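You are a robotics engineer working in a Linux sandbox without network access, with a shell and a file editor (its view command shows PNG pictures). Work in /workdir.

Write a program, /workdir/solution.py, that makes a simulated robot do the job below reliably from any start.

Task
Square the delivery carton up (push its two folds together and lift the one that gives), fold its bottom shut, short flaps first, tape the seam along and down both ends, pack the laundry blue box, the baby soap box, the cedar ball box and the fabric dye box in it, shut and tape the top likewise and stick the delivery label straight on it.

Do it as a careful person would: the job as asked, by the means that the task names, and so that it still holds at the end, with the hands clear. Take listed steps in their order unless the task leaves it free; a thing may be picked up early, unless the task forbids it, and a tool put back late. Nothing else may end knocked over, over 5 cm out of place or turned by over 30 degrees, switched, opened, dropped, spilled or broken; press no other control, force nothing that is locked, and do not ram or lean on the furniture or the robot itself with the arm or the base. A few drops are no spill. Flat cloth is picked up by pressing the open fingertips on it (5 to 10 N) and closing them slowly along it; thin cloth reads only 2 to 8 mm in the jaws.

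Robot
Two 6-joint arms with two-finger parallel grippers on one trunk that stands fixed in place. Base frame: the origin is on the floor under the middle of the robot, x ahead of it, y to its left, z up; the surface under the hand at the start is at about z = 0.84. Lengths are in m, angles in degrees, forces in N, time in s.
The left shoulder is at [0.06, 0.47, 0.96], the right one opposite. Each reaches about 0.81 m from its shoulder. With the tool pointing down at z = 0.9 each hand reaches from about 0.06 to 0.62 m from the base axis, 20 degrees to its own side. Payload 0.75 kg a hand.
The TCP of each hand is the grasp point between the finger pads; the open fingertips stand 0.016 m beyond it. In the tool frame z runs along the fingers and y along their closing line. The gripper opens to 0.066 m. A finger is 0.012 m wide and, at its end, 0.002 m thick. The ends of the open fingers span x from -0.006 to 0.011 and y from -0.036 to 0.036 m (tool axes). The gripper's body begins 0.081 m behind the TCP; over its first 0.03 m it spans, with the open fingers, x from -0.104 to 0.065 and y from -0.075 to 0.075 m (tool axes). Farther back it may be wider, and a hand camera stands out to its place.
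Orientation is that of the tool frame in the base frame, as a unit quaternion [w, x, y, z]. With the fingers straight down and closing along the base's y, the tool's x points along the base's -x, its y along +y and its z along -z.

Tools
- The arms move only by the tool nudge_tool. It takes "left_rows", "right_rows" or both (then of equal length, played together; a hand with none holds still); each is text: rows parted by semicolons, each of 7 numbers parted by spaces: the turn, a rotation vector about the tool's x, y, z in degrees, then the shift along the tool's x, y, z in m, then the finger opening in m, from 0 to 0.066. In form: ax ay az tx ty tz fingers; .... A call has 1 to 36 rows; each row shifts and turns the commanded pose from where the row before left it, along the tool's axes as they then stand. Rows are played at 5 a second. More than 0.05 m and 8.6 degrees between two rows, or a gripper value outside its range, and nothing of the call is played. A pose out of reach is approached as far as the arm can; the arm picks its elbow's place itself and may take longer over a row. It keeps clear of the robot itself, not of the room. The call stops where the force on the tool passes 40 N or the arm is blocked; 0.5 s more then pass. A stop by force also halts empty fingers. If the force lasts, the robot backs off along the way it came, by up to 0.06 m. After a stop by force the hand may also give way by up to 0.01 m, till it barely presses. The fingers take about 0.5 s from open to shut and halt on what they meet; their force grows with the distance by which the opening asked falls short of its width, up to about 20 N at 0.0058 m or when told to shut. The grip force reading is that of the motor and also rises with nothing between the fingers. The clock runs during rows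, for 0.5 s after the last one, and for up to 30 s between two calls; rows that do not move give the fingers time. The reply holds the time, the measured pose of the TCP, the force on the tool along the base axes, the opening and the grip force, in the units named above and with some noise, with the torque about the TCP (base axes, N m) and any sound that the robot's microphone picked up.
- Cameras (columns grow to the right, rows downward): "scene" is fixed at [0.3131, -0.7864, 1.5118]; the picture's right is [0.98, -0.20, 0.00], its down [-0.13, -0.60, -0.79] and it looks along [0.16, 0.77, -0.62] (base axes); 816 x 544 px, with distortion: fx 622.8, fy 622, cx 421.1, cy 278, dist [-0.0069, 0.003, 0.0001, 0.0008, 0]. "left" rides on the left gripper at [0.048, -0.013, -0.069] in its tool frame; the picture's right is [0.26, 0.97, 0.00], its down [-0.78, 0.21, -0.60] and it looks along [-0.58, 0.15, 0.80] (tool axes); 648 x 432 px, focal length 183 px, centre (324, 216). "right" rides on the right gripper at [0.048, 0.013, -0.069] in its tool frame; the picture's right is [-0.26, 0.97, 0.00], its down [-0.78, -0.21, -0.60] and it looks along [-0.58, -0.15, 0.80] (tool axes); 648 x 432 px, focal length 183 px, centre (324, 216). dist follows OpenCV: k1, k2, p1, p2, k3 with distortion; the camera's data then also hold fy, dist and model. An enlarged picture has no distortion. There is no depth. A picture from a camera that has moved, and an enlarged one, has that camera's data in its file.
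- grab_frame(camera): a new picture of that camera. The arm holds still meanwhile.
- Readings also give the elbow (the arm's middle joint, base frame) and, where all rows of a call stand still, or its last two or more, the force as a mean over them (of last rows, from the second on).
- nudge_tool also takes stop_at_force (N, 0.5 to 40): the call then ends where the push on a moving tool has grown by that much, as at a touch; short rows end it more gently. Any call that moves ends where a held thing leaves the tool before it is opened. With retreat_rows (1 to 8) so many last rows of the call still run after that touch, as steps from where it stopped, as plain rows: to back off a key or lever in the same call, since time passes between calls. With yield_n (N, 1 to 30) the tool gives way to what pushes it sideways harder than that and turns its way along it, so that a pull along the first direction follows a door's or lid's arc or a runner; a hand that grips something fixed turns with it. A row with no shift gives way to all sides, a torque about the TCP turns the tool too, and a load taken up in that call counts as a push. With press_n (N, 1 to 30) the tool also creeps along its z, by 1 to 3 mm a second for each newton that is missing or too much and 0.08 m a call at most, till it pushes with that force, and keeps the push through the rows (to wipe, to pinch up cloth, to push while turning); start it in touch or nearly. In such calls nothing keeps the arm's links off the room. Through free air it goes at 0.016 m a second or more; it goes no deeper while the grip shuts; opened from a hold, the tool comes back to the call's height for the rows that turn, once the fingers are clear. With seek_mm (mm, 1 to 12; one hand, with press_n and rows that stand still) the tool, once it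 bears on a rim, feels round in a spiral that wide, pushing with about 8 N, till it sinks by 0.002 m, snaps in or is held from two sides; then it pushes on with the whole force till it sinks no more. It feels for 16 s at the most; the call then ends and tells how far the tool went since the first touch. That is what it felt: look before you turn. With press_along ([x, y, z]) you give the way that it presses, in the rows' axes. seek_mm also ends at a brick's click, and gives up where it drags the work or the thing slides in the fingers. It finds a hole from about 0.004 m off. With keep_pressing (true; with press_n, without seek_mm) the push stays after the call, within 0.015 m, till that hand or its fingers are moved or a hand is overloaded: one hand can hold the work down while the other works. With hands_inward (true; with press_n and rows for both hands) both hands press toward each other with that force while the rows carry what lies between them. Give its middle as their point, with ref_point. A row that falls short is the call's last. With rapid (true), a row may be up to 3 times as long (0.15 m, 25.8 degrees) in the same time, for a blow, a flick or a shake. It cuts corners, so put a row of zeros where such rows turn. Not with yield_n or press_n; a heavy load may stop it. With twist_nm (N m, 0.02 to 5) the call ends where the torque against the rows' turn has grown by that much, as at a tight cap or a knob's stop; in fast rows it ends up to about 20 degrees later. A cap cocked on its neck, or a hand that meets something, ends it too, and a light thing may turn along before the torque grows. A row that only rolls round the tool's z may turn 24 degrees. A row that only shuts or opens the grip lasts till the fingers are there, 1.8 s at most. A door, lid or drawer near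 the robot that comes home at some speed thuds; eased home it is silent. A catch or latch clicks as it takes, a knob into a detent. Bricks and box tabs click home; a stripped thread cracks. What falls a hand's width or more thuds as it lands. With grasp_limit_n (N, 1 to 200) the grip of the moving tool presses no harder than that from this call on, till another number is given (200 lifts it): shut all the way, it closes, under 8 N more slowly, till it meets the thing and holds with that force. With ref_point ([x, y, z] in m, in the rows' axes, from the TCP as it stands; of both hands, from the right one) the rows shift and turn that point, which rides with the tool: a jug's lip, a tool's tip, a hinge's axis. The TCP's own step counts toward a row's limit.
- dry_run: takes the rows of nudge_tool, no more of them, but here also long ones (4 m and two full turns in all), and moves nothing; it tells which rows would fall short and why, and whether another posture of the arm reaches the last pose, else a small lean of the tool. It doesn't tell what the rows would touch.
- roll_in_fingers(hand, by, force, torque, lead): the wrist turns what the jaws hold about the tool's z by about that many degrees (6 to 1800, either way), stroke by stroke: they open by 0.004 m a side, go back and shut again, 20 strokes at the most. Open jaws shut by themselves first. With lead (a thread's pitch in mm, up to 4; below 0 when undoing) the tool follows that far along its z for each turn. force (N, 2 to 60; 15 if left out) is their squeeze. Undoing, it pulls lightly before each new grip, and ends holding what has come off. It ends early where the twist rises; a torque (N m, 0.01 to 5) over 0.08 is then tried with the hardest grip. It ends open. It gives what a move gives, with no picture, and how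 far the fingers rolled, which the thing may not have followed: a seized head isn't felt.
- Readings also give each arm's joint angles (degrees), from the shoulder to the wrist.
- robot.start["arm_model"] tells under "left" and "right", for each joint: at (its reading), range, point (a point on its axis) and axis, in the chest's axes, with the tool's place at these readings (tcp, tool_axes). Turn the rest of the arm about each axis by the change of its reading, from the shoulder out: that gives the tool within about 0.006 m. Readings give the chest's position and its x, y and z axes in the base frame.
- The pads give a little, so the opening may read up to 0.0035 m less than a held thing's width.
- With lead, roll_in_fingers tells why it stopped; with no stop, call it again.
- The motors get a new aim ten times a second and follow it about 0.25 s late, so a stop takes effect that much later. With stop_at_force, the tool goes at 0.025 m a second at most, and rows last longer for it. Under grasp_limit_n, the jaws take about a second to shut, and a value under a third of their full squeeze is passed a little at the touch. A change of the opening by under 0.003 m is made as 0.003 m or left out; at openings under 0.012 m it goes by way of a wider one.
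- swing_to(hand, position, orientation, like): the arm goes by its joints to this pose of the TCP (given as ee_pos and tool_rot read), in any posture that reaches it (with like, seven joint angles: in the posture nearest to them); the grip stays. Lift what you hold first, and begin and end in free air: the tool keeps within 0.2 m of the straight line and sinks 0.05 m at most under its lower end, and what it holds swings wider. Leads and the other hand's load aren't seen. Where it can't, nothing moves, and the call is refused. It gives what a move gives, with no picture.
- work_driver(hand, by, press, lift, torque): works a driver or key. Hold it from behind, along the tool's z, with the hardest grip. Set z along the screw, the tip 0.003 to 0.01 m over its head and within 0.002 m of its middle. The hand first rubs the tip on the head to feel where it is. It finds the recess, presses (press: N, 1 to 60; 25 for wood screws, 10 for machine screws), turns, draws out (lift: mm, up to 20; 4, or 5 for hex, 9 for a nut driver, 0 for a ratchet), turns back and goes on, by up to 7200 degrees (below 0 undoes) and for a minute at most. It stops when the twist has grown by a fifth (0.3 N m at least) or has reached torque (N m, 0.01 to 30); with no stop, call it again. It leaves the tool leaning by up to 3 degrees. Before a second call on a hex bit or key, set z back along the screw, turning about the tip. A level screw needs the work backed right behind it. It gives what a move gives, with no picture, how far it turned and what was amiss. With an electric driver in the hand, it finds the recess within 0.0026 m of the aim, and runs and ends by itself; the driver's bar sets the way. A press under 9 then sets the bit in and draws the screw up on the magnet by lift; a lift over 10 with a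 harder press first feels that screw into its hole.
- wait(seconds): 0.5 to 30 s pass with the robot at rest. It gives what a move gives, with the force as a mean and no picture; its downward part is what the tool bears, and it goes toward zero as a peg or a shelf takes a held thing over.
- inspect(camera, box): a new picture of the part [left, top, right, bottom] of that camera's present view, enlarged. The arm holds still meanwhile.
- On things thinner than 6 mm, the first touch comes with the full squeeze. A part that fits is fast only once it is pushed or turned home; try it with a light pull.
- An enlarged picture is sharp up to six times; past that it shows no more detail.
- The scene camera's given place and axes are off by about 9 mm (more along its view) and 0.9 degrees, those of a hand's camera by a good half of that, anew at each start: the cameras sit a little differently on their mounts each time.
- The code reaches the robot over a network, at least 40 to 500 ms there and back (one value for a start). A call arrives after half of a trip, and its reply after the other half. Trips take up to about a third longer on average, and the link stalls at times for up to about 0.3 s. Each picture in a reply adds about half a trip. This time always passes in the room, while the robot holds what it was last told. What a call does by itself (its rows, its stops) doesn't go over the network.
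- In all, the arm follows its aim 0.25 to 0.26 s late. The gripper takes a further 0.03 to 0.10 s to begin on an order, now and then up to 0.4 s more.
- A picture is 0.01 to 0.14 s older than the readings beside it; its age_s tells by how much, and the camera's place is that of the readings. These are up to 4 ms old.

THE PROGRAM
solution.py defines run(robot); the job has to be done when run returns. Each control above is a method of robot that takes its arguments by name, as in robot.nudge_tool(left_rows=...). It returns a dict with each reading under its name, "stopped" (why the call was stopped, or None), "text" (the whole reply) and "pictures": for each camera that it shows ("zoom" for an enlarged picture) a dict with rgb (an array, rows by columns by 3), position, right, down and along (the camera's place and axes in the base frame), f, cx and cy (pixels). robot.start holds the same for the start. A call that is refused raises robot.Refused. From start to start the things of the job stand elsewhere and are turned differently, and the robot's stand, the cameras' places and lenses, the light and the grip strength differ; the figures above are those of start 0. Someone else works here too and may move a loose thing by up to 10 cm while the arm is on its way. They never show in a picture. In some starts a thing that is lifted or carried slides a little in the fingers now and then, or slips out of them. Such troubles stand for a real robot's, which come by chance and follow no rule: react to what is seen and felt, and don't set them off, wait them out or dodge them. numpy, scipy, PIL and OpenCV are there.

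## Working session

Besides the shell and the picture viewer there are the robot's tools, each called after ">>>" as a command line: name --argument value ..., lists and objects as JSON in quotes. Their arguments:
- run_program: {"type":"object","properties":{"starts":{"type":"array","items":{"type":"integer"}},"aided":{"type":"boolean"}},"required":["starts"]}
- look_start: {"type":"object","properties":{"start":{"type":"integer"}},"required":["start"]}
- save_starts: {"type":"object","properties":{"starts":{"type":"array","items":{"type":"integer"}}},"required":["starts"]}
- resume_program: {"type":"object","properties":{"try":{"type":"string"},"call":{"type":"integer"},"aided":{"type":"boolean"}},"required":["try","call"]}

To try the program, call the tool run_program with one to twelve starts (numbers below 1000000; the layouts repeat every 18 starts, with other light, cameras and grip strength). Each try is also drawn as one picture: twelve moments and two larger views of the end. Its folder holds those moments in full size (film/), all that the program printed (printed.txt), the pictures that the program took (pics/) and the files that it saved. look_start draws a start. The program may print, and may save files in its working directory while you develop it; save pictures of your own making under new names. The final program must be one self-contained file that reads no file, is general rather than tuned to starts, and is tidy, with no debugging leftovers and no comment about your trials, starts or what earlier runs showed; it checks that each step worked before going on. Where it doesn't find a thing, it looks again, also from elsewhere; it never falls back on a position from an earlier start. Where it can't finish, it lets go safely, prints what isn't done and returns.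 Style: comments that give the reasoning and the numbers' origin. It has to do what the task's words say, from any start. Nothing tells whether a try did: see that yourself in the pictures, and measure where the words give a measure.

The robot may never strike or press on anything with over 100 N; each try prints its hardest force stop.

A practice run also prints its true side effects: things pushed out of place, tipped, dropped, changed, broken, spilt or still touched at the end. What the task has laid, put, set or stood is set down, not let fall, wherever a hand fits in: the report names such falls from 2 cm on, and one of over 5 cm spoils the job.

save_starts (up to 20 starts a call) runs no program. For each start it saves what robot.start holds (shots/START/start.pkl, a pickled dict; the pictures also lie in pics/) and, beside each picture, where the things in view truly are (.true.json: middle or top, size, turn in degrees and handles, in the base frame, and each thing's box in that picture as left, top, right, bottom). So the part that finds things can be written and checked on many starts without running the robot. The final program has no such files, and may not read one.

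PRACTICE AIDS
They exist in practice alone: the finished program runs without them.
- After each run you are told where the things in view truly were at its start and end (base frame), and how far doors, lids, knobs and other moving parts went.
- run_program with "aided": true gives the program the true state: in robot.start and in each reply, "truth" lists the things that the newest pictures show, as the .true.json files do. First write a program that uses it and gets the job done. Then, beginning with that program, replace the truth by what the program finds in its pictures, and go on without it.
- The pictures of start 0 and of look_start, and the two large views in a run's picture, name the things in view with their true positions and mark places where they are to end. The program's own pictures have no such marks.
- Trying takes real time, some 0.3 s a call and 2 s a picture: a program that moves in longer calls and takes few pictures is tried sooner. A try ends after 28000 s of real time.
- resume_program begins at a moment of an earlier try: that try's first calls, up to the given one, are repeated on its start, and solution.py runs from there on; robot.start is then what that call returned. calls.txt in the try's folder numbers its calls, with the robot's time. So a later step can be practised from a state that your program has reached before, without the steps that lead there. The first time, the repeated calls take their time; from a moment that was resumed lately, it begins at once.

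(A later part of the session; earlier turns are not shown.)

>>> run_program --starts '[4001,4002,4003,4004,4005,4006,4007,4008,4009,4010,4011,4012]' --aided false

```text
start 4001: the program ran to its end; ended at 1158 s after 776 calls; force stops 0; side effects: none; picture: runs/148_start4001/film.png
truly, at the start (base frame, m): delivery carton middle [0.445, -0.065, 0.842], turned -90.0 degrees; laundry blue box middle [0.435, 0.25, 0.869], turned -90.0 degrees; delivery carton inside top [0.4, -0.065, 0.918], turned -90.0 degrees; baby soap box middle [0.435, 0.14, 0.868], turned -90.0 degrees; cedar ball box middle [0.35, 0.25, 0.87], turned -90.0 degrees; fabric dye box middle [0.35, 0.14, 0.867], turned -90.0 degrees; delivery label middle [0.56, 0.195, 0.926], turned -90.0 degrees; delivery carton left bottom flap middle [0.36, -0.03, 0.848], turned to 0.0 degrees (shut 90.0, open 0.0); delivery carton front bottom flap middle [0.356, -0.065, 0.842], turned to 0.0 degrees (shut 90.0, open 0.0); goods board middle [0.48, 0.195, 0.845], turned -90.0 degrees; delivery carton left wall middle [0.445, -0.03, 0.848], turned to 2.0 degrees (shut 90.0, open 0.0); delivery carton back bottom flap middle [0.356, -0.215, 0.851], turned to 0.0 degrees (shut 90.0, open 0.0); label feeder middle [0.586, 0.195, 0.888], turned -90.0 degrees; delivery carton back wall middle [0.445, -0.215, 0.851], turned to 178.0 degrees (shut 90.0, open 0.0); delivery carton left top flap middle [0.53, -0.03, 0.848], turned to 0.0 degrees (shut 90.0, open 0.0); delivery carton front top flap middle [0.534, -0.065, 0.842], turned to 0.0 degrees (shut 90.0, open 0.0)
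truly, at the end (base frame, m): delivery carton middle [0.28, -0.177, 0.892], turned 135.0 degrees; delivery label middle [0.312, -0.147, 0.945], turned -134.0 degrees; red tape gun middle [0.476, -0.429, 0.88], turned -2.0 degrees; tape gun board middle [0.478, -0.432, 0.845], turned -93.0 degrees; delivery carton left top flap middle [0.383, -0.174, 0.939], turned to 89.9 degrees (shut 90.0, open 0.0); delivery carton left wall middle [0.411, -0.2, 0.892], turned to 87.4 degrees (shut 90.0, open 0.0); delivery carton front top flap middle [0.307, -0.15, 0.943], turned to 90.2 degrees (shut 90.0, open 0.0); goods board middle [0.48, 0.195, 0.845], turned -90.0 degrees
truly, parts that move: delivery carton left bottom flap turns from 90 (shut) to 0 (open) degrees: 0 at the start, 0 to 154.8 on the way, 89.7 at the end; delivery carton front bottom flap turns from 90 (shut) to 0 (open) degrees: 0 at the start, -0.1 to 90.4 on the way, 90 at the end; delivery carton left wall turns from 90 (shut) to 0 (open) degrees: 2 at the start, 2 to 133.3 on the way, 87.4 at the end; delivery carton back bottom flap turns from 90 (shut) to 0 (open) degrees: 0 at the start, 0 to 90.5 on the way, 90 at the end; delivery carton back wall turns from 90 (shut) to 0 (open) degrees: 178 at the start, 46.7 to 178 on the way, 92.6 at the end; delivery carton left top flap turns from 90 (shut) to 0 (open) degrees: 0 at the start, 0 to 110.1 on the way, 89.9 at the end; delivery carton front top flap turns from 90 (shut) to 0 (open) degrees: 0 at the start, -60.8 to 90.3 on the way, 90.2 at the end; delivery carton back top flap turns from 90 (shut) to 0 (open) degrees: 0 at the start, -69.2 to 90.5 on the way, 90.1 at the end
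tape the top: the gun has slid in the jaws

start 4002: the program ran to its end; ended at 1210 s after 788 calls; force stops 0; side effects: none; picture: runs/148_start4002/film.png
truly, at the start (base frame, m): delivery carton middle [0.445, -0.015, 0.842], turned -90.0 degrees; laundry blue box middle [0.437, 0.286, 0.869], turned -88.0 degrees; delivery carton inside top [0.4, -0.015, 0.918], turned -90.0 degrees; baby soap box middle [0.439, 0.177, 0.868], turned -88.0 degrees; cedar ball box middle [0.352, 0.284, 0.87], turned -88.0 degrees; fabric dye box middle [0.354, 0.174, 0.867], turned -88.0 degrees; delivery label middle [0.563, 0.235, 0.926], turned -88.0 degrees; delivery carton front bottom flap middle [0.356, -0.015, 0.842], turned to 0.0 degrees (shut 90.0, open 0.0); delivery carton left bottom flap middle [0.36, 0.02, 0.848], turned to 0.0 degrees (shut 90.0, open 0.0); delivery carton back bottom flap middle [0.356, -0.165, 0.851], turned to 0.0 degrees (shut 90.0, open 0.0); goods board middle [0.483, 0.233, 0.845], turned -88.0 degrees; delivery carton right bottom flap middle [0.36, -0.2, 0.844], turned to -0.0 degrees (shut 90.0, open 0.0); delivery carton left wall middle [0.445, 0.02, 0.848], turned to 2.0 degrees (shut 90.0, open 0.0); delivery carton back wall middle [0.445, -0.165, 0.851], turned to 178.0 degrees (shut 90.0, open 0.0); delivery carton right wall middle [0.445, -0.2, 0.844], turned to 2.0 degrees (shut 90.0, open 0.0); label feeder middle [0.589, 0.236, 0.888], turned -88.0 degrees
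truly, at the end (base frame, m): delivery carton middle [0.285, -0.153, 0.892], turned 134.0 degrees; delivery label middle [0.319, -0.125, 0.945], turned -135.0 degrees; red tape gun middle [0.476, -0.377, 0.88], turned 1.0 degrees; tape gun board middle [0.477, -0.381, 0.845], turned -89.0 degrees; delivery carton left wall middle [0.415, -0.178, 0.892], turned to 87.5 degrees (shut 90.0, open 0.0); delivery carton left top flap middle [0.388, -0.152, 0.939], turned to 89.9 degrees (shut 90.0, open 0.0); goods board middle [0.483, 0.233, 0.845], turned -88.0 degrees
truly, parts that move: delivery carton front bottom flap turns from 90 (shut) to 0 (open) degrees: 0 at the start, -1 to 90.4 on the way, 90 at the end; delivery carton left bottom flap turns from 90 (shut) to 0 (open) degrees: 0 at the start, 0 to 153.6 on the way, 89.7 at the end; delivery carton back bottom flap turns from 90 (shut) to 0 (open) degrees: 0 at the start, 0 to 90.4 on the way, 90 at the end; delivery carton right bottom flap turns from 90 (shut) to 0 (open) degrees: -0 at the start, -0 to 152.4 on the way, 89.7 at the end; delivery carton left wall turns from 90 (shut) to 0 (open) degrees: 2 at the start, 2 to 132.3 on the way, 87.5 at the end; delivery carton back wall turns from 90 (shut) to 0 (open) degrees: 178 at the start, 47.7 to 178 on the way, 92.5 at the end; delivery carton right wall turns from 90 (shut) to 0 (open) degrees: 2 at the start, 2 to 132.3 on the way, 87.5 at the end; delivery carton left top flap turns from 90 (shut) to 0 (open) degrees: 0 at the start, 0 to 108.8 on the way, 89.9 at the end
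pack the fabric dye box: what the left hand held has slipped out

start 4003: the program ran to its end; ended at 1076 s after 735 calls; force stops 0; side effects: none; picture: runs/148_start4003/film.png
truly, at the start (base frame, m): delivery carton middle [0.445, -0.115, 0.842], turned -90.0 degrees; laundry blue box middle [0.429, 0.194, 0.869], turned -91.0 degrees; delivery carton inside top [0.4, -0.115, 0.918], turned -90.0 degrees; baby soap box middle [0.428, 0.084, 0.868], turned -91.0 degrees; cedar ball box middle [0.344, 0.195, 0.87], turned -91.0 degrees; fabric dye box middle [0.343, 0.085, 0.867], turned -91.0 degrees; delivery label middle [0.554, 0.137, 0.926], turned -91.0 degrees; delivery carton left bottom flap middle [0.36, -0.08, 0.848], turned to 0.0 degrees (shut 90.0, open 0.0); delivery carton front bottom flap middle [0.356, -0.115, 0.842], turned to 0.0 degrees (shut 90.0, open 0.0); delivery carton back bottom flap middle [0.356, -0.265, 0.851], turned to 0.0 degrees (shut 90.0, open 0.0); delivery carton left wall middle [0.445, -0.08, 0.848], turned to 2.0 degrees (shut 90.0, open 0.0); delivery carton back wall middle [0.445, -0.265, 0.851], turned to 178.0 degrees (shut 90.0, open 0.0); delivery carton left top flap middle [0.53, -0.08, 0.848], turned to 0.0 degrees (shut 90.0, open 0.0); delivery carton front top flap middle [0.534, -0.115, 0.842], turned to 0.0 degrees (shut 90.0, open 0.0); delivery carton back top flap middle [0.534, -0.265, 0.851], turned to 0.0 degrees (shut 90.0, open 0.0); goods board middle [0.474, 0.138, 0.845], turned -91.0 degrees
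truly, at the end (base frame, m): delivery carton middle [0.279, -0.176, 0.892], turned 134.0 degrees; delivery label middle [0.313, -0.151, 0.945], turned -136.0 degrees; red tape gun middle [0.457, -0.487, 0.88], turned 0.0 degrees; tape gun board middle [0.458, -0.491, 0.845], turned -90.0 degrees; delivery carton front top flap middle [0.307, -0.149, 0.943], turned to 90.2 degrees (shut 90.0, open 0.0)
truly, parts that move: delivery carton left bottom flap turns from 90 (shut) to 0 (open) degrees: 0 at the start, 0 to 152.3 on the way, 89.7 at the end; delivery carton front bottom flap turns from 90 (shut) to 0 (open) degrees: 0 at the start, -0.1 to 90.4 on the way, 90.1 at the end; delivery carton back bottom flap turns from 90 (shut) to 0 (open) degrees: 0 at the start, -0.1 to 90.4 on the way, 90 at the end; delivery carton left wall turns from 90 (shut) to 0 (open) degrees: 2 at the start, 2 to 133.4 on the way, 87.7 at the end; delivery carton back wall turns from 90 (shut) to 0 (open) degrees: 178 at the start, 46.6 to 178 on the way, 92.3 at the end; delivery carton left top flap turns from 90 (shut) to 0 (open) degrees: 0 at the start, 0 to 111.7 on the way, 89.8 at the end; delivery carton front top flap turns from 90 (shut) to 0 (open) degrees: 0 at the start, -60.4 to 90.3 on the way, 90.2 at the end; delivery carton back top flap turns from 90 (shut) to 0 (open) degrees: 0 at the start, -71.7 to 90.5 on the way, 90.1 at the end

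start 4004: the program ran to its end; ended at 1184 s after 740 calls; force stops 0; side effects: pc soap was dropped, not set down; baby soap box was let fall 26 cm into its place; picture: runs/148_start4004/film.png
truly, at the start (base frame, m): laundry blue box middle [0.435, 0.2, 0.869], turned -90.0 degrees; delivery carton inside top [0.4, -0.115, 0.918], turned -90.0 degrees; baby soap box middle [0.435, 0.09, 0.868], turned -90.0 degrees; cedar ball box middle [0.35, 0.2, 0.87], turned -90.0 degrees; fabric dye box middle [0.35, 0.09, 0.867], turned -90.0 degrees; delivery label middle [0.56, 0.145, 0.926], turned -90.0 degrees; delivery carton left bottom flap middle [0.36, -0.08, 0.848], turned to 0.0 degrees (shut 90.0, open 0.0); delivery carton front bottom flap middle [0.356, -0.115, 0.842], turned to 0.0 degrees (shut 90.0, open 0.0); delivery carton left wall middle [0.445, -0.08, 0.848], turned to 2.0 degrees (shut 90.0, open 0.0); delivery carton back bottom flap middle [0.356, -0.265, 0.851], turned to 0.0 degrees (shut 90.0, open 0.0); delivery carton right bottom flap middle [0.36, -0.3, 0.844], turned to -0.0 degrees (shut 90.0, open 0.0); delivery carton back wall middle [0.445, -0.265, 0.851], turned to 178.0 degrees (shut 90.0, open 0.0); delivery carton left top flap middle [0.53, -0.08, 0.848], turned to 0.0 degrees (shut 90.0, open 0.0); goods board middle [0.48, 0.145, 0.845], turned -90.0 degrees; delivery carton front top flap middle [0.534, -0.115, 0.842], turned to 0.0 degrees (shut 90.0, open 0.0); delivery carton right wall middle [0.445, -0.3, 0.844], turned to 2.0 degrees (shut 90.0, open 0.0)
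truly, at the end (base frame, m): delivery carton middle [0.277, -0.173, 0.892], turned 133.0 degrees; delivery label middle [0.309, -0.144, 0.945], turned -136.0 degrees; red tape gun middle [0.478, -0.492, 0.88], turned 1.0 degrees; tape gun board middle [0.48, -0.495, 0.845], turned -90.0 degrees; delivery carton left wall middle [0.408, -0.199, 0.892], turned to 87.7 degrees (shut 90.0, open 0.0); delivery carton left top flap middle [0.38, -0.172, 0.939], turned to 89.8 degrees (shut 90.0, open 0.0); delivery carton front top flap middle [0.305, -0.147, 0.943], turned to 90.1 degrees (shut 90.0, open 0.0)
truly, parts that move: delivery carton left bottom flap turns from 90 (shut) to 0 (open) degrees: 0 at the start, 0 to 152.2 on the way, 89.8 at the end; delivery carton front bottom flap turns from 90 (shut) to 0 (open) degrees: 0 at the start, -0.1 to 90.4 on the way, 90 at the end; delivery carton left wall turns from 90 (shut) to 0 (open) degrees: 2 at the start, 2 to 133.2 on the way, 87.7 at the end; delivery carton back bottom flap turns from 90 (shut) to 0 (open) degrees: 0 at the start, 0 to 90.3 on the way, 90 at the end; delivery carton right bottom flap turns from 90 (shut) to 0 (open) degrees: -0 at the start, -0 to 152.2 on the way, 89.7 at the end; delivery carton back wall turns from 90 (shut) to 0 (open) degrees: 178 at the start, 46.8 to 178 on the way, 92.3 at the end; delivery carton left top flap turns from 90 (shut) to 0 (open) degrees: 0 at the start, 0 to 109 on the way, 89.8 at the end; delivery carton front top flap turns from 90 (shut) to 0 (open) degrees: 0 at the start, -60.3 to 90.3 on the way, 90.1 at the end
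pack the baby soap box: the left hand cannot reach [ 0.274 -0.038  1.089]
get clear: what the right hand held has slipped out

start 4005: the program ran to its end; ended at 1108 s after 777 calls; force stops 0; side effects: none; picture: runs/148_start4005/film.png
truly, at the start (base frame, m): delivery carton middle [0.445, -0.115, 0.842], turned -90.0 degrees; laundry blue box middle [0.434, 0.192, 0.869], turned -91.0 degrees; delivery carton inside top [0.4, -0.115, 0.918], turned -90.0 degrees; baby soap box middle [0.431, 0.082, 0.868], turned -91.0 degrees; cedar ball box middle [0.349, 0.195, 0.87], turned -91.0 degrees; fabric dye box middle [0.347, 0.085, 0.867], turned -91.0 degrees; delivery label middle [0.558, 0.134, 0.926], turned -91.0 degrees; delivery carton left bottom flap middle [0.36, -0.08, 0.848], turned to 0.0 degrees (shut 90.0, open 0.0); delivery carton front bottom flap middle [0.356, -0.115, 0.842], turned to 0.0 degrees (shut 90.0, open 0.0); delivery carton left wall middle [0.445, -0.08, 0.848], turned to 2.0 degrees (shut 90.0, open 0.0); delivery carton back bottom flap middle [0.356, -0.265, 0.851], turned to 0.0 degrees (shut 90.0, open 0.0); goods board middle [0.478, 0.136, 0.845], turned -91.0 degrees; delivery carton back wall middle [0.445, -0.265, 0.851], turned to 178.0 degrees (shut 90.0, open 0.0); delivery carton left top flap middle [0.53, -0.08, 0.848], turned to 0.0 degrees (shut 90.0, open 0.0); delivery carton front top flap middle [0.534, -0.115, 0.842], turned to 0.0 degrees (shut 90.0, open 0.0); label feeder middle [0.584, 0.134, 0.888], turned -91.0 degrees
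truly, at the end (base frame, m): delivery carton middle [0.276, -0.182, 0.892], turned 133.0 degrees; delivery label middle [0.311, -0.157, 0.945], turned -137.0 degrees; red tape gun middle [0.458, -0.482, 0.88], turned 2.0 degrees; tape gun board middle [0.46, -0.485, 0.845], turned -89.0 degrees; delivery carton left wall middle [0.407, -0.211, 0.892], turned to 88.4 degrees (shut 90.0, open 0.0); delivery carton left top flap middle [0.38, -0.183, 0.939], turned to 89.9 degrees (shut 90.0, open 0.0); delivery carton front top flap middle [0.304, -0.156, 0.943], turned to 90.2 degrees (shut 90.0, open 0.0)
truly, parts that move: delivery carton left bottom flap turns from 90 (shut) to 0 (open) degrees: 0 at the start, 0 to 153.1 on the way, 89.7 at the end; delivery carton front bottom flap turns from 90 (shut) to 0 (open) degrees: 0 at the start, -0.1 to 90.4 on the way, 90 at the end; delivery carton left wall turns from 90 (shut) to 0 (open) degrees: 2 at the start, 2 to 132.5 on the way, 88.4 at the end; delivery carton back bottom flap turns from 90 (shut) to 0 (open) degrees: 0 at the start, -0.7 to 90.4 on the way, 90 at the end; delivery carton back wall turns from 90 (shut) to 0 (open) degrees: 178 at the start, 47.5 to 178 on the way, 91.6 at the end; delivery carton left top flap turns from 90 (shut) to 0 (open) degrees: 0 at the start, 0 to 111.2 on the way, 89.9 at the end; delivery carton front top flap turns from 90 (shut) to 0 (open) degrees: 0 at the start, -60.5 to 90.3 on the way, 90.2 at the end; delivery carton back top flap turns from 90 (shut) to 0 (open) degrees: 0 at the start, -69.9 to 90.4 on the way, 90.1 at the end

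start 4006: the program ran to its end; ended at 1076 s after 738 calls; force stops 0; side effects: none; picture: runs/148_start4006/film.png
truly, at the start (base frame, m): laundry blue box middle [0.485, 0.25, 0.869], turned -90.0 degrees; delivery carton inside top [0.45, -0.065, 0.918], turned -90.0 degrees; baby soap box middle [0.485, 0.14, 0.868], turned -90.0 degrees; cedar ball box middle [0.4, 0.25, 0.87], turned -90.0 degrees; fabric dye box middle [0.4, 0.14, 0.867], turned -90.0 degrees; delivery label middle [0.61, 0.195, 0.926], turned -90.0 degrees; delivery carton front bottom flap middle [0.406, -0.065, 0.842], turned to 0.0 degrees (shut 90.0, open 0.0); delivery carton left bottom flap middle [0.41, -0.03, 0.848], turned to 0.0 degrees (shut 90.0, open 0.0); delivery carton back bottom flap middle [0.406, -0.215, 0.851], turned to 0.0 degrees (shut 90.0, open 0.0); delivery carton right bottom flap middle [0.41, -0.25, 0.844], turned to -0.0 degrees (shut 90.0, open 0.0); delivery carton left wall middle [0.495, -0.03, 0.848], turned to 2.0 degrees (shut 90.0, open 0.0); delivery carton back wall middle [0.495, -0.215, 0.851], turned to 178.0 degrees (shut 90.0, open 0.0); goods board middle [0.53, 0.195, 0.845], turned -90.0 degrees; delivery carton right wall middle [0.495, -0.25, 0.844], turned to 2.0 degrees (shut 90.0, open 0.0); delivery carton left top flap middle [0.58, -0.03, 0.848], turned to 0.0 degrees (shut 90.0, open 0.0); delivery carton front top flap middle [0.584, -0.065, 0.842], turned to 0.0 degrees (shut 90.0, open 0.0)
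truly, at the end (base frame, m): delivery carton middle [0.328, -0.195, 0.892], turned 131.0 degrees; delivery label middle [0.361, -0.17, 0.945], turned -139.0 degrees; red tape gun middle [0.515, -0.438, 0.88], turned -4.0 degrees; tape gun board middle [0.516, -0.441, 0.845], turned -95.0 degrees; delivery carton left top flap middle [0.433, -0.199, 0.939], turned to 89.9 degrees (shut 90.0, open 0.0); delivery carton left wall middle [0.459, -0.227, 0.892], turned to 88.4 degrees (shut 90.0, open 0.0); delivery carton front top flap middle [0.357, -0.17, 0.943], turned to 90.2 degrees (shut 90.0, open 0.0)
truly, parts that move: delivery carton front bottom flap turns from 90 (shut) to 0 (open) degrees: 0 at the start, -0.1 to 90.3 on the way, 90 at the end; delivery carton left bottom flap turns from 90 (shut) to 0 (open) degrees: 0 at the start, 0 to 151.7 on the way, 89.7 at the end; delivery carton back bottom flap turns from 90 (shut) to 0 (open) degrees: 0 at the start, -0.3 to 90.4 on the way, 90.1 at the end; delivery carton right bottom flap turns from 90 (shut) to 0 (open) degrees: -0 at the start, -0 to 152.5 on the way, 89.7 at the end; delivery carton left wall turns from 90 (shut) to 0 (open) degrees: 2 at the start, 2 to 132.6 on the way, 88.4 at the end; delivery carton back wall turns from 90 (shut) to 0 (open) degrees: 178 at the start, 47.4 to 178 on the way, 91.6 at the end; delivery carton right wall turns from 90 (shut) to 0 (open) degrees: 2 at the start, 2 to 132.6 on the way, 88.4 at the end; delivery carton left top flap turns from 90 (shut) to 0 (open) degrees: 0 at the start, 0 to 111.2 on the way, 89.9 at the end

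start 4007: the program ran to its end; ended at 1226 s after 724 calls; force stops 0; side effects: none; picture: runs/148_start4007/film.png
truly, at the start (base frame, m): laundry blue box middle [0.431, 0.24, 0.869], turned -92.0 degrees; delivery carton inside top [0.399, -0.066, 0.918], turned -90.0 degrees; baby soap box middle [0.428, 0.13, 0.868], turned -92.0 degrees; cedar ball box middle [0.346, 0.242, 0.87], turned -92.0 degrees; fabric dye box middle [0.343, 0.132, 0.867], turned -92.0 degrees; delivery label middle [0.554, 0.181, 0.926], turned -92.0 degrees; delivery carton front bottom flap middle [0.355, -0.066, 0.842], turned to 0.0 degrees (shut 90.0, open 0.0); delivery carton left bottom flap middle [0.359, -0.031, 0.848], turned to 0.0 degrees (shut 90.0, open 0.0); delivery carton back bottom flap middle [0.354, -0.216, 0.851], turned to 0.0 degrees (shut 90.0, open 0.0); goods board middle [0.474, 0.183, 0.845], turned -92.0 degrees; delivery carton left wall middle [0.444, -0.032, 0.848], turned to 2.0 degrees (shut 90.0, open 0.0); delivery carton right bottom flap middle [0.357, -0.251, 0.844], turned to -0.0 degrees (shut 90.0, open 0.0); delivery carton back wall middle [0.442, -0.217, 0.851], turned to 178.0 degrees (shut 90.0, open 0.0); delivery carton right wall middle [0.442, -0.252, 0.844], turned to 2.0 degrees (shut 90.0, open 0.0); label feeder middle [0.58, 0.18, 0.888], turned -92.0 degrees; delivery carton left top flap middle [0.529, -0.032, 0.848], turned to 0.0 degrees (shut 90.0, open 0.0)
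truly, at the end (base frame, m): delivery carton middle [0.276, -0.169, 0.892], turned 133.0 degrees; delivery label middle [0.311, -0.142, 0.945], turned -137.0 degrees; red tape gun middle [0.471, -0.436, 0.88], turned -1.0 degrees; tape gun board middle [0.475, -0.439, 0.845], turned -92.0 degrees; delivery carton left wall middle [0.406, -0.197, 0.892], turned to 87.4 degrees (shut 90.0, open 0.0); delivery carton left top flap middle [0.379, -0.17, 0.939], turned to 89.8 degrees (shut 90.0, open 0.0); delivery carton front top flap middle [0.304, -0.143, 0.943], turned to 90.1 degrees (shut 90.0, open 0.0)
truly, parts that move: delivery carton front bottom flap turns from 90 (shut) to 0 (open) degrees: 0 at the start, -0.1 to 90.4 on the way, 90 at the end; delivery carton left bottom flap turns from 90 (shut) to 0 (open) degrees: 0 at the start, 0 to 151.3 on the way, 89.7 at the end; delivery carton back bottom flap turns from 90 (shut) to 0 (open) degrees: 0 at the start, 0 to 90.4 on the way, 90 at the end; delivery carton left wall turns from 90 (shut) to 0 (open) degrees: 2 at the start, 2 to 133.1 on the way, 87.4 at the end; delivery carton right bottom flap turns from 90 (shut) to 0 (open) degrees: -0 at the start, -0 to 151.1 on the way, 89.7 at the end; delivery carton back wall turns from 90 (shut) to 0 (open) degrees: 178 at the start, 46.9 to 178 on the way, 92.6 at the end; delivery carton right wall turns from 90 (shut) to 0 (open) degrees: 2 at the start, 2 to 133.1 on the way, 87.4 at the end; delivery carton left top flap turns from 90 (shut) to 0 (open) degrees: 0 at the start, 0 to 110.7 on the way, 89.8 at the end

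start 4008: the program ran to its end; ended at 1046 s after 738 calls; force stops 0; side effects: none; picture: runs/148_start4008/film.png
truly, at the start (base frame, m): delivery carton middle [0.445, -0.115, 0.842], turned -90.0 degrees; laundry blue box middle [0.435, 0.2, 0.869], turned -90.0 degrees; delivery carton inside top [0.4, -0.115, 0.918], turned -90.0 degrees; baby soap box middle [0.435, 0.09, 0.868], turned -90.0 degrees; cedar ball box middle [0.35, 0.2, 0.87], turned -90.0 degrees; fabric dye box middle [0.35, 0.09, 0.867], turned -90.0 degrees; delivery label middle [0.56, 0.145, 0.926], turned -90.0 degrees; delivery carton front bottom flap middle [0.356, -0.115, 0.842], turned to 0.0 degrees (shut 90.0, open 0.0); delivery carton left bottom flap middle [0.36, -0.08, 0.848], turned to 0.0 degrees (shut 90.0, open 0.0); delivery carton back bottom flap middle [0.356, -0.265, 0.851], turned to 0.0 degrees (shut 90.0, open 0.0); delivery carton left wall middle [0.445, -0.08, 0.848], turned to 2.0 degrees (shut 90.0, open 0.0); delivery carton right bottom flap middle [0.36, -0.3, 0.844], turned to -0.0 degrees (shut 90.0, open 0.0); delivery carton back wall middle [0.445, -0.265, 0.851], turned to 178.0 degrees (shut 90.0, open 0.0); delivery carton right wall middle [0.445, -0.3, 0.844], turned to 2.0 degrees (shut 90.0, open 0.0); delivery carton left top flap middle [0.53, -0.08, 0.848], turned to 0.0 degrees (shut 90.0, open 0.0); delivery carton front top flap middle [0.534, -0.115, 0.842], turned to 0.0 degrees (shut 90.0, open 0.0)
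truly, at the end (base frame, m): delivery carton middle [0.281, -0.177, 0.892], turned 134.0 degrees; delivery label middle [0.312, -0.148, 0.945], turned -135.0 degrees; red tape gun middle [0.463, -0.477, 0.88], turned -3.0 degrees; tape gun board middle [0.469, -0.479, 0.845], turned -94.0 degrees; delivery carton left wall middle [0.413, -0.201, 0.892], turned to 88.0 degrees (shut 90.0, open 0.0); delivery carton left top flap middle [0.385, -0.175, 0.939], turned to 89.8 degrees (shut 90.0, open 0.0); delivery carton front top flap middle [0.309, -0.15, 0.943], turned to 90.1 degrees (shut 90.0, open 0.0)
truly, parts that move: delivery carton front bottom flap turns from 90 (shut) to 0 (open) degrees: 0 at the start, -0.1 to 90.3 on the way, 90 at the end; delivery carton left bottom flap turns from 90 (shut) to 0 (open) degrees: 0 at the start, 0 to 150.2 on the way, 89.7 at the end; delivery carton back bottom flap turns from 90 (shut) to 0 (open) degrees: 0 at the start, 0 to 90.4 on the way, 90 at the end; delivery carton left wall turns from 90 (shut) to 0 (open) degrees: 2 at the start, 2 to 133 on the way, 88 at the end; delivery carton right bottom flap turns from 90 (shut) to 0 (open) degrees: -0 at the start, -0 to 151.1 on the way, 89.7 at the end; delivery carton back wall turns from 90 (shut) to 0 (open) degrees: 178 at the start, 47 to 178 on the way, 92 at the end; delivery carton right wall turns from 90 (shut) to 0 (open) degrees: 2 at the start, 2 to 133 on the way, 88 at the end; delivery carton left top flap turns from 90 (shut) to 0 (open) degrees: 0 at the start, 0 to 109.7 on the way, 89.8 at the end

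start 4009: the program ran to its end; ended at 1393 s after 782 calls; force stops 0; side effects: none; picture: runs/148_start4009/film.png
truly, at the start (base frame, m): delivery carton middle [0.445, -0.115, 0.842], turned -90.0 degrees; laundry blue box middle [0.435, 0.2, 0.869], turned -90.0 degrees; delivery carton inside top [0.4, -0.115, 0.918], turned -90.0 degrees; baby soap box middle [0.435, 0.09, 0.868], turned -90.0 degrees; cedar ball box middle [0.35, 0.2, 0.87], turned -90.0 degrees; fabric dye box middle [0.35, 0.09, 0.867], turned -90.0 degrees; delivery label middle [0.56, 0.145, 0.926], turned -90.0 degrees; delivery carton left bottom flap middle [0.36, -0.08, 0.848], turned to 0.0 degrees (shut 90.0, open 0.0); delivery carton front bottom flap middle [0.356, -0.115, 0.842], turned to 0.0 degrees (shut 90.0, open 0.0); delivery carton back bottom flap middle [0.356, -0.265, 0.851], turned to 0.0 degrees (shut 90.0, open 0.0); delivery carton left wall middle [0.445, -0.08, 0.848], turned to 2.0 degrees (shut 90.0, open 0.0); delivery carton back wall middle [0.445, -0.265, 0.851], turned to 178.0 degrees (shut 90.0, open 0.0); delivery carton left top flap middle [0.53, -0.08, 0.848], turned to 0.0 degrees (shut 90.0, open 0.0); delivery carton front top flap middle [0.534, -0.115, 0.842], turned to 0.0 degrees (shut 90.0, open 0.0); delivery carton back top flap middle [0.534, -0.265, 0.851], turned to 0.0 degrees (shut 90.0, open 0.0); goods board middle [0.48, 0.145, 0.845], turned -90.0 degrees
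truly, at the end (base frame, m): delivery carton middle [0.292, -0.161, 0.892], turned 134.0 degrees; delivery label middle [0.324, -0.135, 0.945], turned -136.0 degrees; red tape gun middle [0.473, -0.473, 0.88], turned 1.0 degrees; tape gun board middle [0.477, -0.474, 0.845], turned -90.0 degrees; delivery carton front top flap middle [0.319, -0.134, 0.943], turned to 90.2 degrees (shut 90.0, open 0.0)
truly, parts that move: delivery carton left bottom flap turns from 90 (shut) to 0 (open) degrees: 0 at the start, 0 to 157.8 on the way, 89.7 at the end; delivery carton front bottom flap turns from 90 (shut) to 0 (open) degrees: 0 at the start, -0.1 to 90.4 on the way, 90 at the end; delivery carton back bottom flap turns from 90 (shut) to 0 (open) degrees: 0 at the start, 0 to 90.4 on the way, 90 at the end; delivery carton left wall turns from 90 (shut) to 0 (open) degrees: 2 at the start, 2 to 133.2 on the way, 87.6 at the end; delivery carton back wall turns from 90 (shut) to 0 (open) degrees: 178 at the start, 46.8 to 178 on the way, 92.4 at the end; delivery carton left top flap turns from 90 (shut) to 0 (open) degrees: 0 at the start, 0 to 112.7 on the way, 89.9 at the end; delivery carton front top flap turns from 90 (shut) to 0 (open) degrees: 0 at the start, -68.7 to 90.3 on the way, 90.2 at the end; delivery carton back top flap turns from 90 (shut) to 0 (open) degrees: 0 at the start, -59.5 to 90.5 on the way, 90.1 at the end

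start 4010: the program ran to its end; ended at 1149 s after 799 calls; force stops 0; side effects: none; picture: runs/148_start4010/film.png
truly, at the start (base frame, m): laundry blue box middle [0.485, 0.143, 0.869], turned -91.0 degrees; delivery carton inside top [0.45, -0.165, 0.918], turned -90.0 degrees; baby soap box middle [0.483, 0.033, 0.868], turned -91.0 degrees; cedar ball box middle [0.4, 0.145, 0.87], turned -91.0 degrees; fabric dye box middle [0.398, 0.035, 0.867], turned -91.0 degrees; delivery label middle [0.609, 0.086, 0.926], turned -91.0 degrees; delivery carton left bottom flap middle [0.41, -0.13, 0.848], turned to 0.0 degrees (shut 90.0, open 0.0); delivery carton front bottom flap middle [0.406, -0.165, 0.842], turned to 0.0 degrees (shut 90.0, open 0.0); delivery carton back bottom flap middle [0.406, -0.315, 0.851], turned to 0.0 degrees (shut 90.0, open 0.0); delivery carton left wall middle [0.495, -0.13, 0.848], turned to 2.0 degrees (shut 90.0, open 0.0); delivery carton right bottom flap middle [0.41, -0.35, 0.844], turned to -0.0 degrees (shut 90.0, open 0.0); delivery carton back wall middle [0.495, -0.315, 0.851], turned to 178.0 degrees (shut 90.0, open 0.0); goods board middle [0.529, 0.088, 0.845], turned -91.0 degrees; delivery carton right wall middle [0.495, -0.35, 0.844], turned to 2.0 degrees (shut 90.0, open 0.0); delivery carton left top flap middle [0.58, -0.13, 0.848], turned to 0.0 degrees (shut 90.0, open 0.0); delivery carton front top flap middle [0.584, -0.165, 0.842], turned to 0.0 degrees (shut 90.0, open 0.0)
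truly, at the end (base frame, m): delivery carton middle [0.33, -0.225, 0.892], turned 133.0 degrees; delivery label middle [0.361, -0.195, 0.945], turned -135.0 degrees; red tape gun middle [0.518, -0.515, 0.88], turned 1.0 degrees; tape gun board middle [0.52, -0.518, 0.845], turned -90.0 degrees; delivery carton left top flap middle [0.433, -0.224, 0.939], turned to 89.9 degrees (shut 90.0, open 0.0); delivery carton left wall middle [0.46, -0.251, 0.892], turned to 87.5 degrees (shut 90.0, open 0.0); delivery carton front top flap middle [0.358, -0.199, 0.943], turned to 90.2 degrees (shut 90.0, open 0.0); delivery carton back top flap middle [0.409, -0.141, 0.943], turned to 90.1 degrees (shut 90.0, open 0.0)
truly, parts that move: delivery carton left bottom flap turns from 90 (shut) to 0 (open) degrees: 0 at the start, 0 to 155.2 on the way, 89.7 at the end; delivery carton front bottom flap turns from 90 (shut) to 0 (open) degrees: 0 at the start, -0.1 to 90.4 on the way, 90 at the end; delivery carton back bottom flap turns from 90 (shut) to 0 (open) degrees: 0 at the start, 0 to 90.4 on the way, 90 at the end; delivery carton left wall turns from 90 (shut) to 0 (open) degrees: 2 at the start, 2 to 133.3 on the way, 87.5 at the end; delivery carton right bottom flap turns from 90 (shut) to 0 (open) degrees: -0 at the start, -0 to 150.5 on the way, 89.7 at the end; delivery carton back wall turns from 90 (shut) to 0 (open) degrees: 178 at the start, 46.7 to 178 on the way, 92.5 at the end; delivery carton right wall turns from 90 (shut) to 0 (open) degrees: 2 at the start, 2 to 133.3 on the way, 87.5 at the end; delivery carton left top flap turns from 90 (shut) to 0 (open) degrees: 0 at the start, 0 to 110.6 on the way, 89.9 at the end
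pack the baby soap box: what the left hand held has slipped out

start 4011: the program ran to its end; ended at 1345 s after 813 calls; force stops 0; side effects: none; picture: runs/148_start4011/film.png
truly, at the start (base frame, m): delivery carton middle [0.445, -0.065, 0.842], turned -90.0 degrees; laundry blue box middle [0.437, 0.249, 0.869], turned -90.0 degrees; delivery carton inside top [0.4, -0.065, 0.918], turned -90.0 degrees; baby soap box middle [0.437, 0.139, 0.868], turned -90.0 degrees; cedar ball box middle [0.352, 0.248, 0.87], turned -90.0 degrees; fabric dye box middle [0.352, 0.138, 0.867], turned -90.0 degrees; delivery label middle [0.562, 0.194, 0.926], turned -90.0 degrees; goods board middle [0.482, 0.194, 0.845], turned -90.0 degrees; delivery carton front bottom flap middle [0.356, -0.065, 0.842], turned to 0.0 degrees (shut 90.0, open 0.0); delivery carton left bottom flap middle [0.36, -0.03, 0.848], turned to 0.0 degrees (shut 90.0, open 0.0); delivery carton back bottom flap middle [0.356, -0.215, 0.851], turned to 0.0 degrees (shut 90.0, open 0.0); label feeder middle [0.588, 0.194, 0.888], turned -90.0 degrees; delivery carton right bottom flap middle [0.36, -0.25, 0.844], turned to -0.0 degrees (shut 90.0, open 0.0); delivery carton left wall middle [0.445, -0.03, 0.848], turned to 2.0 degrees (shut 90.0, open 0.0); delivery carton back wall middle [0.445, -0.215, 0.851], turned to 178.0 degrees (shut 90.0, open 0.0); delivery carton right wall middle [0.445, -0.25, 0.844], turned to 2.0 degrees (shut 90.0, open 0.0)
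truly, at the end (base frame, m): delivery carton middle [0.278, -0.177, 0.892], turned 133.0 degrees; delivery label middle [0.31, -0.149, 0.945], turned -136.0 degrees; red tape gun middle [0.468, -0.426, 0.88], turned -4.0 degrees; tape gun board middle [0.471, -0.43, 0.845], turned -95.0 degrees; delivery carton left top flap middle [0.382, -0.178, 0.939], turned to 89.7 degrees (shut 90.0, open 0.0); delivery carton left wall middle [0.409, -0.205, 0.892], turned to 88.1 degrees (shut 90.0, open 0.0); delivery carton front top flap middle [0.306, -0.151, 0.943], turned to 90.1 degrees (shut 90.0, open 0.0); goods board middle [0.482, 0.194, 0.845], turned -90.0 degrees
truly, parts that move: delivery carton front bottom flap turns from 90 (shut) to 0 (open) degrees: 0 at the start, -0.1 to 90.3 on the way, 90 at the end; delivery carton left bottom flap turns from 90 (shut) to 0 (open) degrees: 0 at the start, 0 to 153.1 on the way, 89.7 at the end; delivery carton back bottom flap turns from 90 (shut) to 0 (open) degrees: 0 at the start, 0 to 90.4 on the way, 90 at the end; delivery carton right bottom flap turns from 90 (shut) to 0 (open) degrees: -0 at the start, -0 to 154 on the way, 89.7 at the end; delivery carton left wall turns from 90 (shut) to 0 (open) degrees: 2 at the start, 2 to 132.9 on the way, 88.1 at the end; delivery carton back wall turns from 90 (shut) to 0 (open) degrees: 178 at the start, 47.1 to 178 on the way, 91.9 at the end; delivery carton right wall turns from 90 (shut) to 0 (open) degrees: 2 at the start, 2 to 132.9 on the way, 88.1 at the end; delivery carton left top flap turns from 90 (shut) to 0 (open) degrees: 0 at the start, 0 to 111.3 on the way, 89.7 at the end

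start 4012: the program ran to its end; ended at 1066 s after 755 calls; force stops 0; side effects: none; picture: runs/148_start4012/film.png
truly, at the start (base frame, m): delivery carton middle [0.445, -0.115, 0.842], turned -90.0 degrees; laundry blue box middle [0.432, 0.196, 0.869], turned -92.0 degrees; delivery carton inside top [0.4, -0.115, 0.918], turned -90.0 degrees; baby soap box middle [0.427, 0.086, 0.868], turned -92.0 degrees; cedar ball box middle [0.347, 0.199, 0.87], turned -92.0 degrees; fabric dye box middle [0.342, 0.089, 0.867], turned -92.0 degrees; delivery label middle [0.554, 0.136, 0.926], turned -92.0 degrees; delivery carton front bottom flap middle [0.356, -0.115, 0.842], turned to 0.0 degrees (shut 90.0, open 0.0); delivery carton left bottom flap middle [0.36, -0.08, 0.848], turned to 0.0 degrees (shut 90.0, open 0.0); delivery carton back bottom flap middle [0.356, -0.265, 0.851], turned to 0.0 degrees (shut 90.0, open 0.0); delivery carton left wall middle [0.445, -0.08, 0.848], turned to 2.0 degrees (shut 90.0, open 0.0); delivery carton back wall middle [0.445, -0.265, 0.851], turned to 178.0 degrees (shut 90.0, open 0.0); delivery carton left top flap middle [0.53, -0.08, 0.848], turned to 0.0 degrees (shut 90.0, open 0.0); delivery carton front top flap middle [0.534, -0.115, 0.842], turned to 0.0 degrees (shut 90.0, open 0.0); delivery carton back top flap middle [0.534, -0.265, 0.851], turned to 0.0 degrees (shut 90.0, open 0.0); goods board middle [0.474, 0.139, 0.845], turned -92.0 degrees
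truly, at the end (base frame, m): delivery carton middle [0.285, -0.178, 0.892], turned 135.0 degrees; delivery label middle [0.316, -0.151, 0.945], turned -135.0 degrees; red tape gun middle [0.462, -0.468, 0.88], turned 1.0 degrees; tape gun board middle [0.463, -0.471, 0.845], turned -90.0 degrees; delivery carton left wall middle [0.416, -0.201, 0.892], turned to 87.7 degrees (shut 90.0, open 0.0); delivery carton front top flap middle [0.312, -0.151, 0.943], turned to 90.2 degrees (shut 90.0, open 0.0)
truly, parts that move: delivery carton front bottom flap turns from 90 (shut) to 0 (open) degrees: 0 at the start, -0.1 to 90.4 on the way, 90.1 at the end; delivery carton left bottom flap turns from 90 (shut) to 0 (open) degrees: 0 at the start, 0 to 155.2 on the way, 89.7 at the end; delivery carton back bottom flap turns from 90 (shut) to 0 (open) degrees: 0 at the start, 0 to 90.4 on the way, 90 at the end; delivery carton left wall turns from 90 (shut) to 0 (open) degrees: 2 at the start, 2 to 132.4 on the way, 87.7 at the end; delivery carton back wall turns from 90 (shut) to 0 (open) degrees: 178 at the start, 47.6 to 178 on the way, 92.3 at the end; delivery carton left top flap turns from 90 (shut) to 0 (open) degrees: 0 at the start, 0 to 110.3 on the way, 89.9 at the end; delivery carton front top flap turns from 90 (shut) to 0 (open) degrees: 0 at the start, -61.7 to 90.3 on the way, 90.2 at the end; delivery carton back top flap turns from 90 (shut) to 0 (open) degrees: 0 at the start, -72 to 90.5 on the way, 90.1 at the end
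```

```bash
cd /workdir; cat runs/148_start4004/printed.txt; grep -n "" runs/148_start4004/calls.txt | sed -n 385,440p | cut -c1-150; cd dev; cat chk.py; python3 chk.py 148
```

```text
pack the baby soap box: the left hand cannot reach [ 0.274 -0.038  1.089]
get clear: what the right hand held has slipped out
385:385 629.9 s grab_frame
386:386 632.3 s swing_to
387:387 632.5 s grab_frame
388:388 632.8 s grab_frame
389:389 636.5 s swing_to
390:390 637.7 s swing_to
391:391 637.9 s grab_frame
392:392 639.3 s nudge_tool
393:393 639.5 s grab_frame
394:394 641.0 s nudge_tool
395:395 644.1 s nudge_tool
396:396 646.0 s nudge_tool
397:397 647.2 s swing_to
398:398 648.7 s swing_to
399:399 649.7 s nudge_tool
400:400 650.6 s nudge_tool
401:401 651.5 s nudge_tool
402:402 653.4 s swing_to
403:403 653.6 s grab_frame
404:404 653.9 s grab_frame
405:405 656.4 s swing_to
406:406 656.6 s grab_frame
407:407 656.9 s grab_frame
408:408 657.2 s grab_frame
409:409 658.7 s swing_to
410:410 660.9 s swing_to
411:411 662.6 s swing_to
412:412 665.5 s nudge_tool
413:413 666.4 s nudge_tool
414:414 667.4 s nudge_tool
415:415 668.2 s nudge_tool
416:416 670.1 s swing_to
417:417 670.3 s grab_frame
418:418 670.6 s grab_frame
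419:419 672.1 s nudge_tool
420:420 673.0 s nudge_tool
421:421 674.7 s nudge_tool
422:422 678.0 s nudge_tool
423:423 679.3 s nudge_tool
424:424 682.4 s nudge_tool
425:425 683.6 s nudge_tool
426:426 685.6 s nudge_tool
427:427 687.0 s nudge_tool
428:428 688.5 s nudge_tool
429:429 688.8 s grab_frame
430:430 690.6 s swing_to
431:431 692.1 s swing_to
432:432 692.3 s grab_frame
433:433 696.0 s swing_to
434:434 696.2 s grab_frame
435:435 697.5 s swing_to
436:436 697.7 s grab_frame
437:437 698.0 s grab_frame
438:438 701.4 s swing_to
439:439 701.5 s grab_frame
440:440 703.0 s nudge_tool
"""python3 dev/chk.py RUN...: per unaided try one row: bottom tape (left cam, right cam), packed, top tape (left, right), label -> /tmp/m.png"""
import sys,glob,json,cv2,numpy as np,re,math
W,H=260,190
def crop(f,zoom=1.0,at=None):
    im=cv2.imread(f); j=json.load(open(f[:-3]+'json'))
    # centre on the card-coloured blob nearest to the middle of the free part
    hsv=cv2.cvtColor(cv2.GaussianBlur(im,(0,0),2),cv2.COLOR_BGR2HSV)
    cx,cy=at or (324+(-35 if 'left' in f else 35),120)
    w,h=int(W*zoom),int(H*zoom); x=int(np.clip(cx-w/2,0,im.shape[1]-w)); y=int(np.clip(cy-h/2,0,im.shape[0]-h))
    o=cv2.resize(im[y:y+h,x:x+w],(W,H),interpolation=cv2.INTER_CUBIC); o=(255*(o/255.)**.8).astype(np.uint8)
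    cv2.putText(o,f.split('/')[-1][:-4],(3,H-5),0,.4,(0,255,0),1); return o
rows=[]
for d in sorted(sum([glob.glob(f'/workdir/runs/{a}*') for a in sys.argv[1:]],[])):
    calls=[l.split() for l in open(d+'/calls.txt')]; grabs=[int(c[0]) for c in calls if c[3]=='grab_frame']; waits=[int(c[0]) for c in calls if c[3]=='wait']
    pics=[f for f in sorted(glob.glob(d+'/pics/*.png'),key=lambda f:int(f.split('/')[-1].split('_')[0])) if not f.split('/')[-1].startswith('000')]
    cam=[f.split('_')[-1][:-4] for f in pics]; J=[json.load(open(f[:-3]+'json')) for f in pics]
    def hd(j): a=j['along']; return math.degrees(math.atan2(a[1],a[0])),math.degrees(math.asin(-a[2]))
    T=[k for k in range(6,len(pics)) if cam[k-6:k+1]==['left','right','scene']*2+['right'] and grabs[k-1]-grabs[k-4]==3 and J[k]['position'][1]<-.25 and J[k]['position'][0]>.3]
    bot=[k for k in T if J[k]['position'][2]>0 and grabs[k]<waits[-3]]; top=[k for k in T if grabs[k]>waits[-1]]
    row=[]
    z=np.zeros((H,W,3),np.uint8)
    row+=[crop(pics[bot[-1]-3],.7),crop(pics[bot[-1]],.8)] if bot else [z,z]
    k=max(k for k in range(len(pics)) if grabs[k]<waits[-2] and cam[k]=='right' and cam[k+1]=='left' and cam[k-1]!='left') if len(waits)>3 else None
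    ks=[k for k in range(len(pics)-1) if grabs[k]<waits[-2] and cam[k]=='right' and cam[k-1]=='left' and cam[k-2]=='right' and cam[k+1]!='scene']
    row+=[crop(pics[ks[-1]],1.5,(350,140))] if ks else [z]
    row+=[crop(pics[top[-1]-3],.7),crop(pics[top[-1]],.8)] if top else [z,z]
    row+=[crop(pics[-1],.7)]
    cv2.putText(row[0],d.split('start')[-1],(3,14),0,.5,(0,255,255),1); rows.append(np.hstack(row))
    print(d[14:],len(bot),len(top),open(d+'/printed.txt').read().strip().replace('\n',' | '))
cv2.imwrite('/tmp/m.png',np.vstack(rows))
148_start4001 1 1 tape the top: the gun has slid in the jaws
148_start4002 1 1 pack the fabric dye box: what the left hand held has slipped out
148_start4003 1 1 
148_start4004 1 1 pack the baby soap box: the left hand cannot reach [ 0.274 -0.038  1.089] | get clear: what the right hand held has slipped out
148_start4005 1 1 
148_start4006 1 1 
148_start4007 1 1 
148_start4008 1 1 
148_start4009 1 1 
148_start4010 1 1 pack the baby soap box: what the left hand held has slipped out
148_start4011 1 1 
148_start4012 1 1 
```

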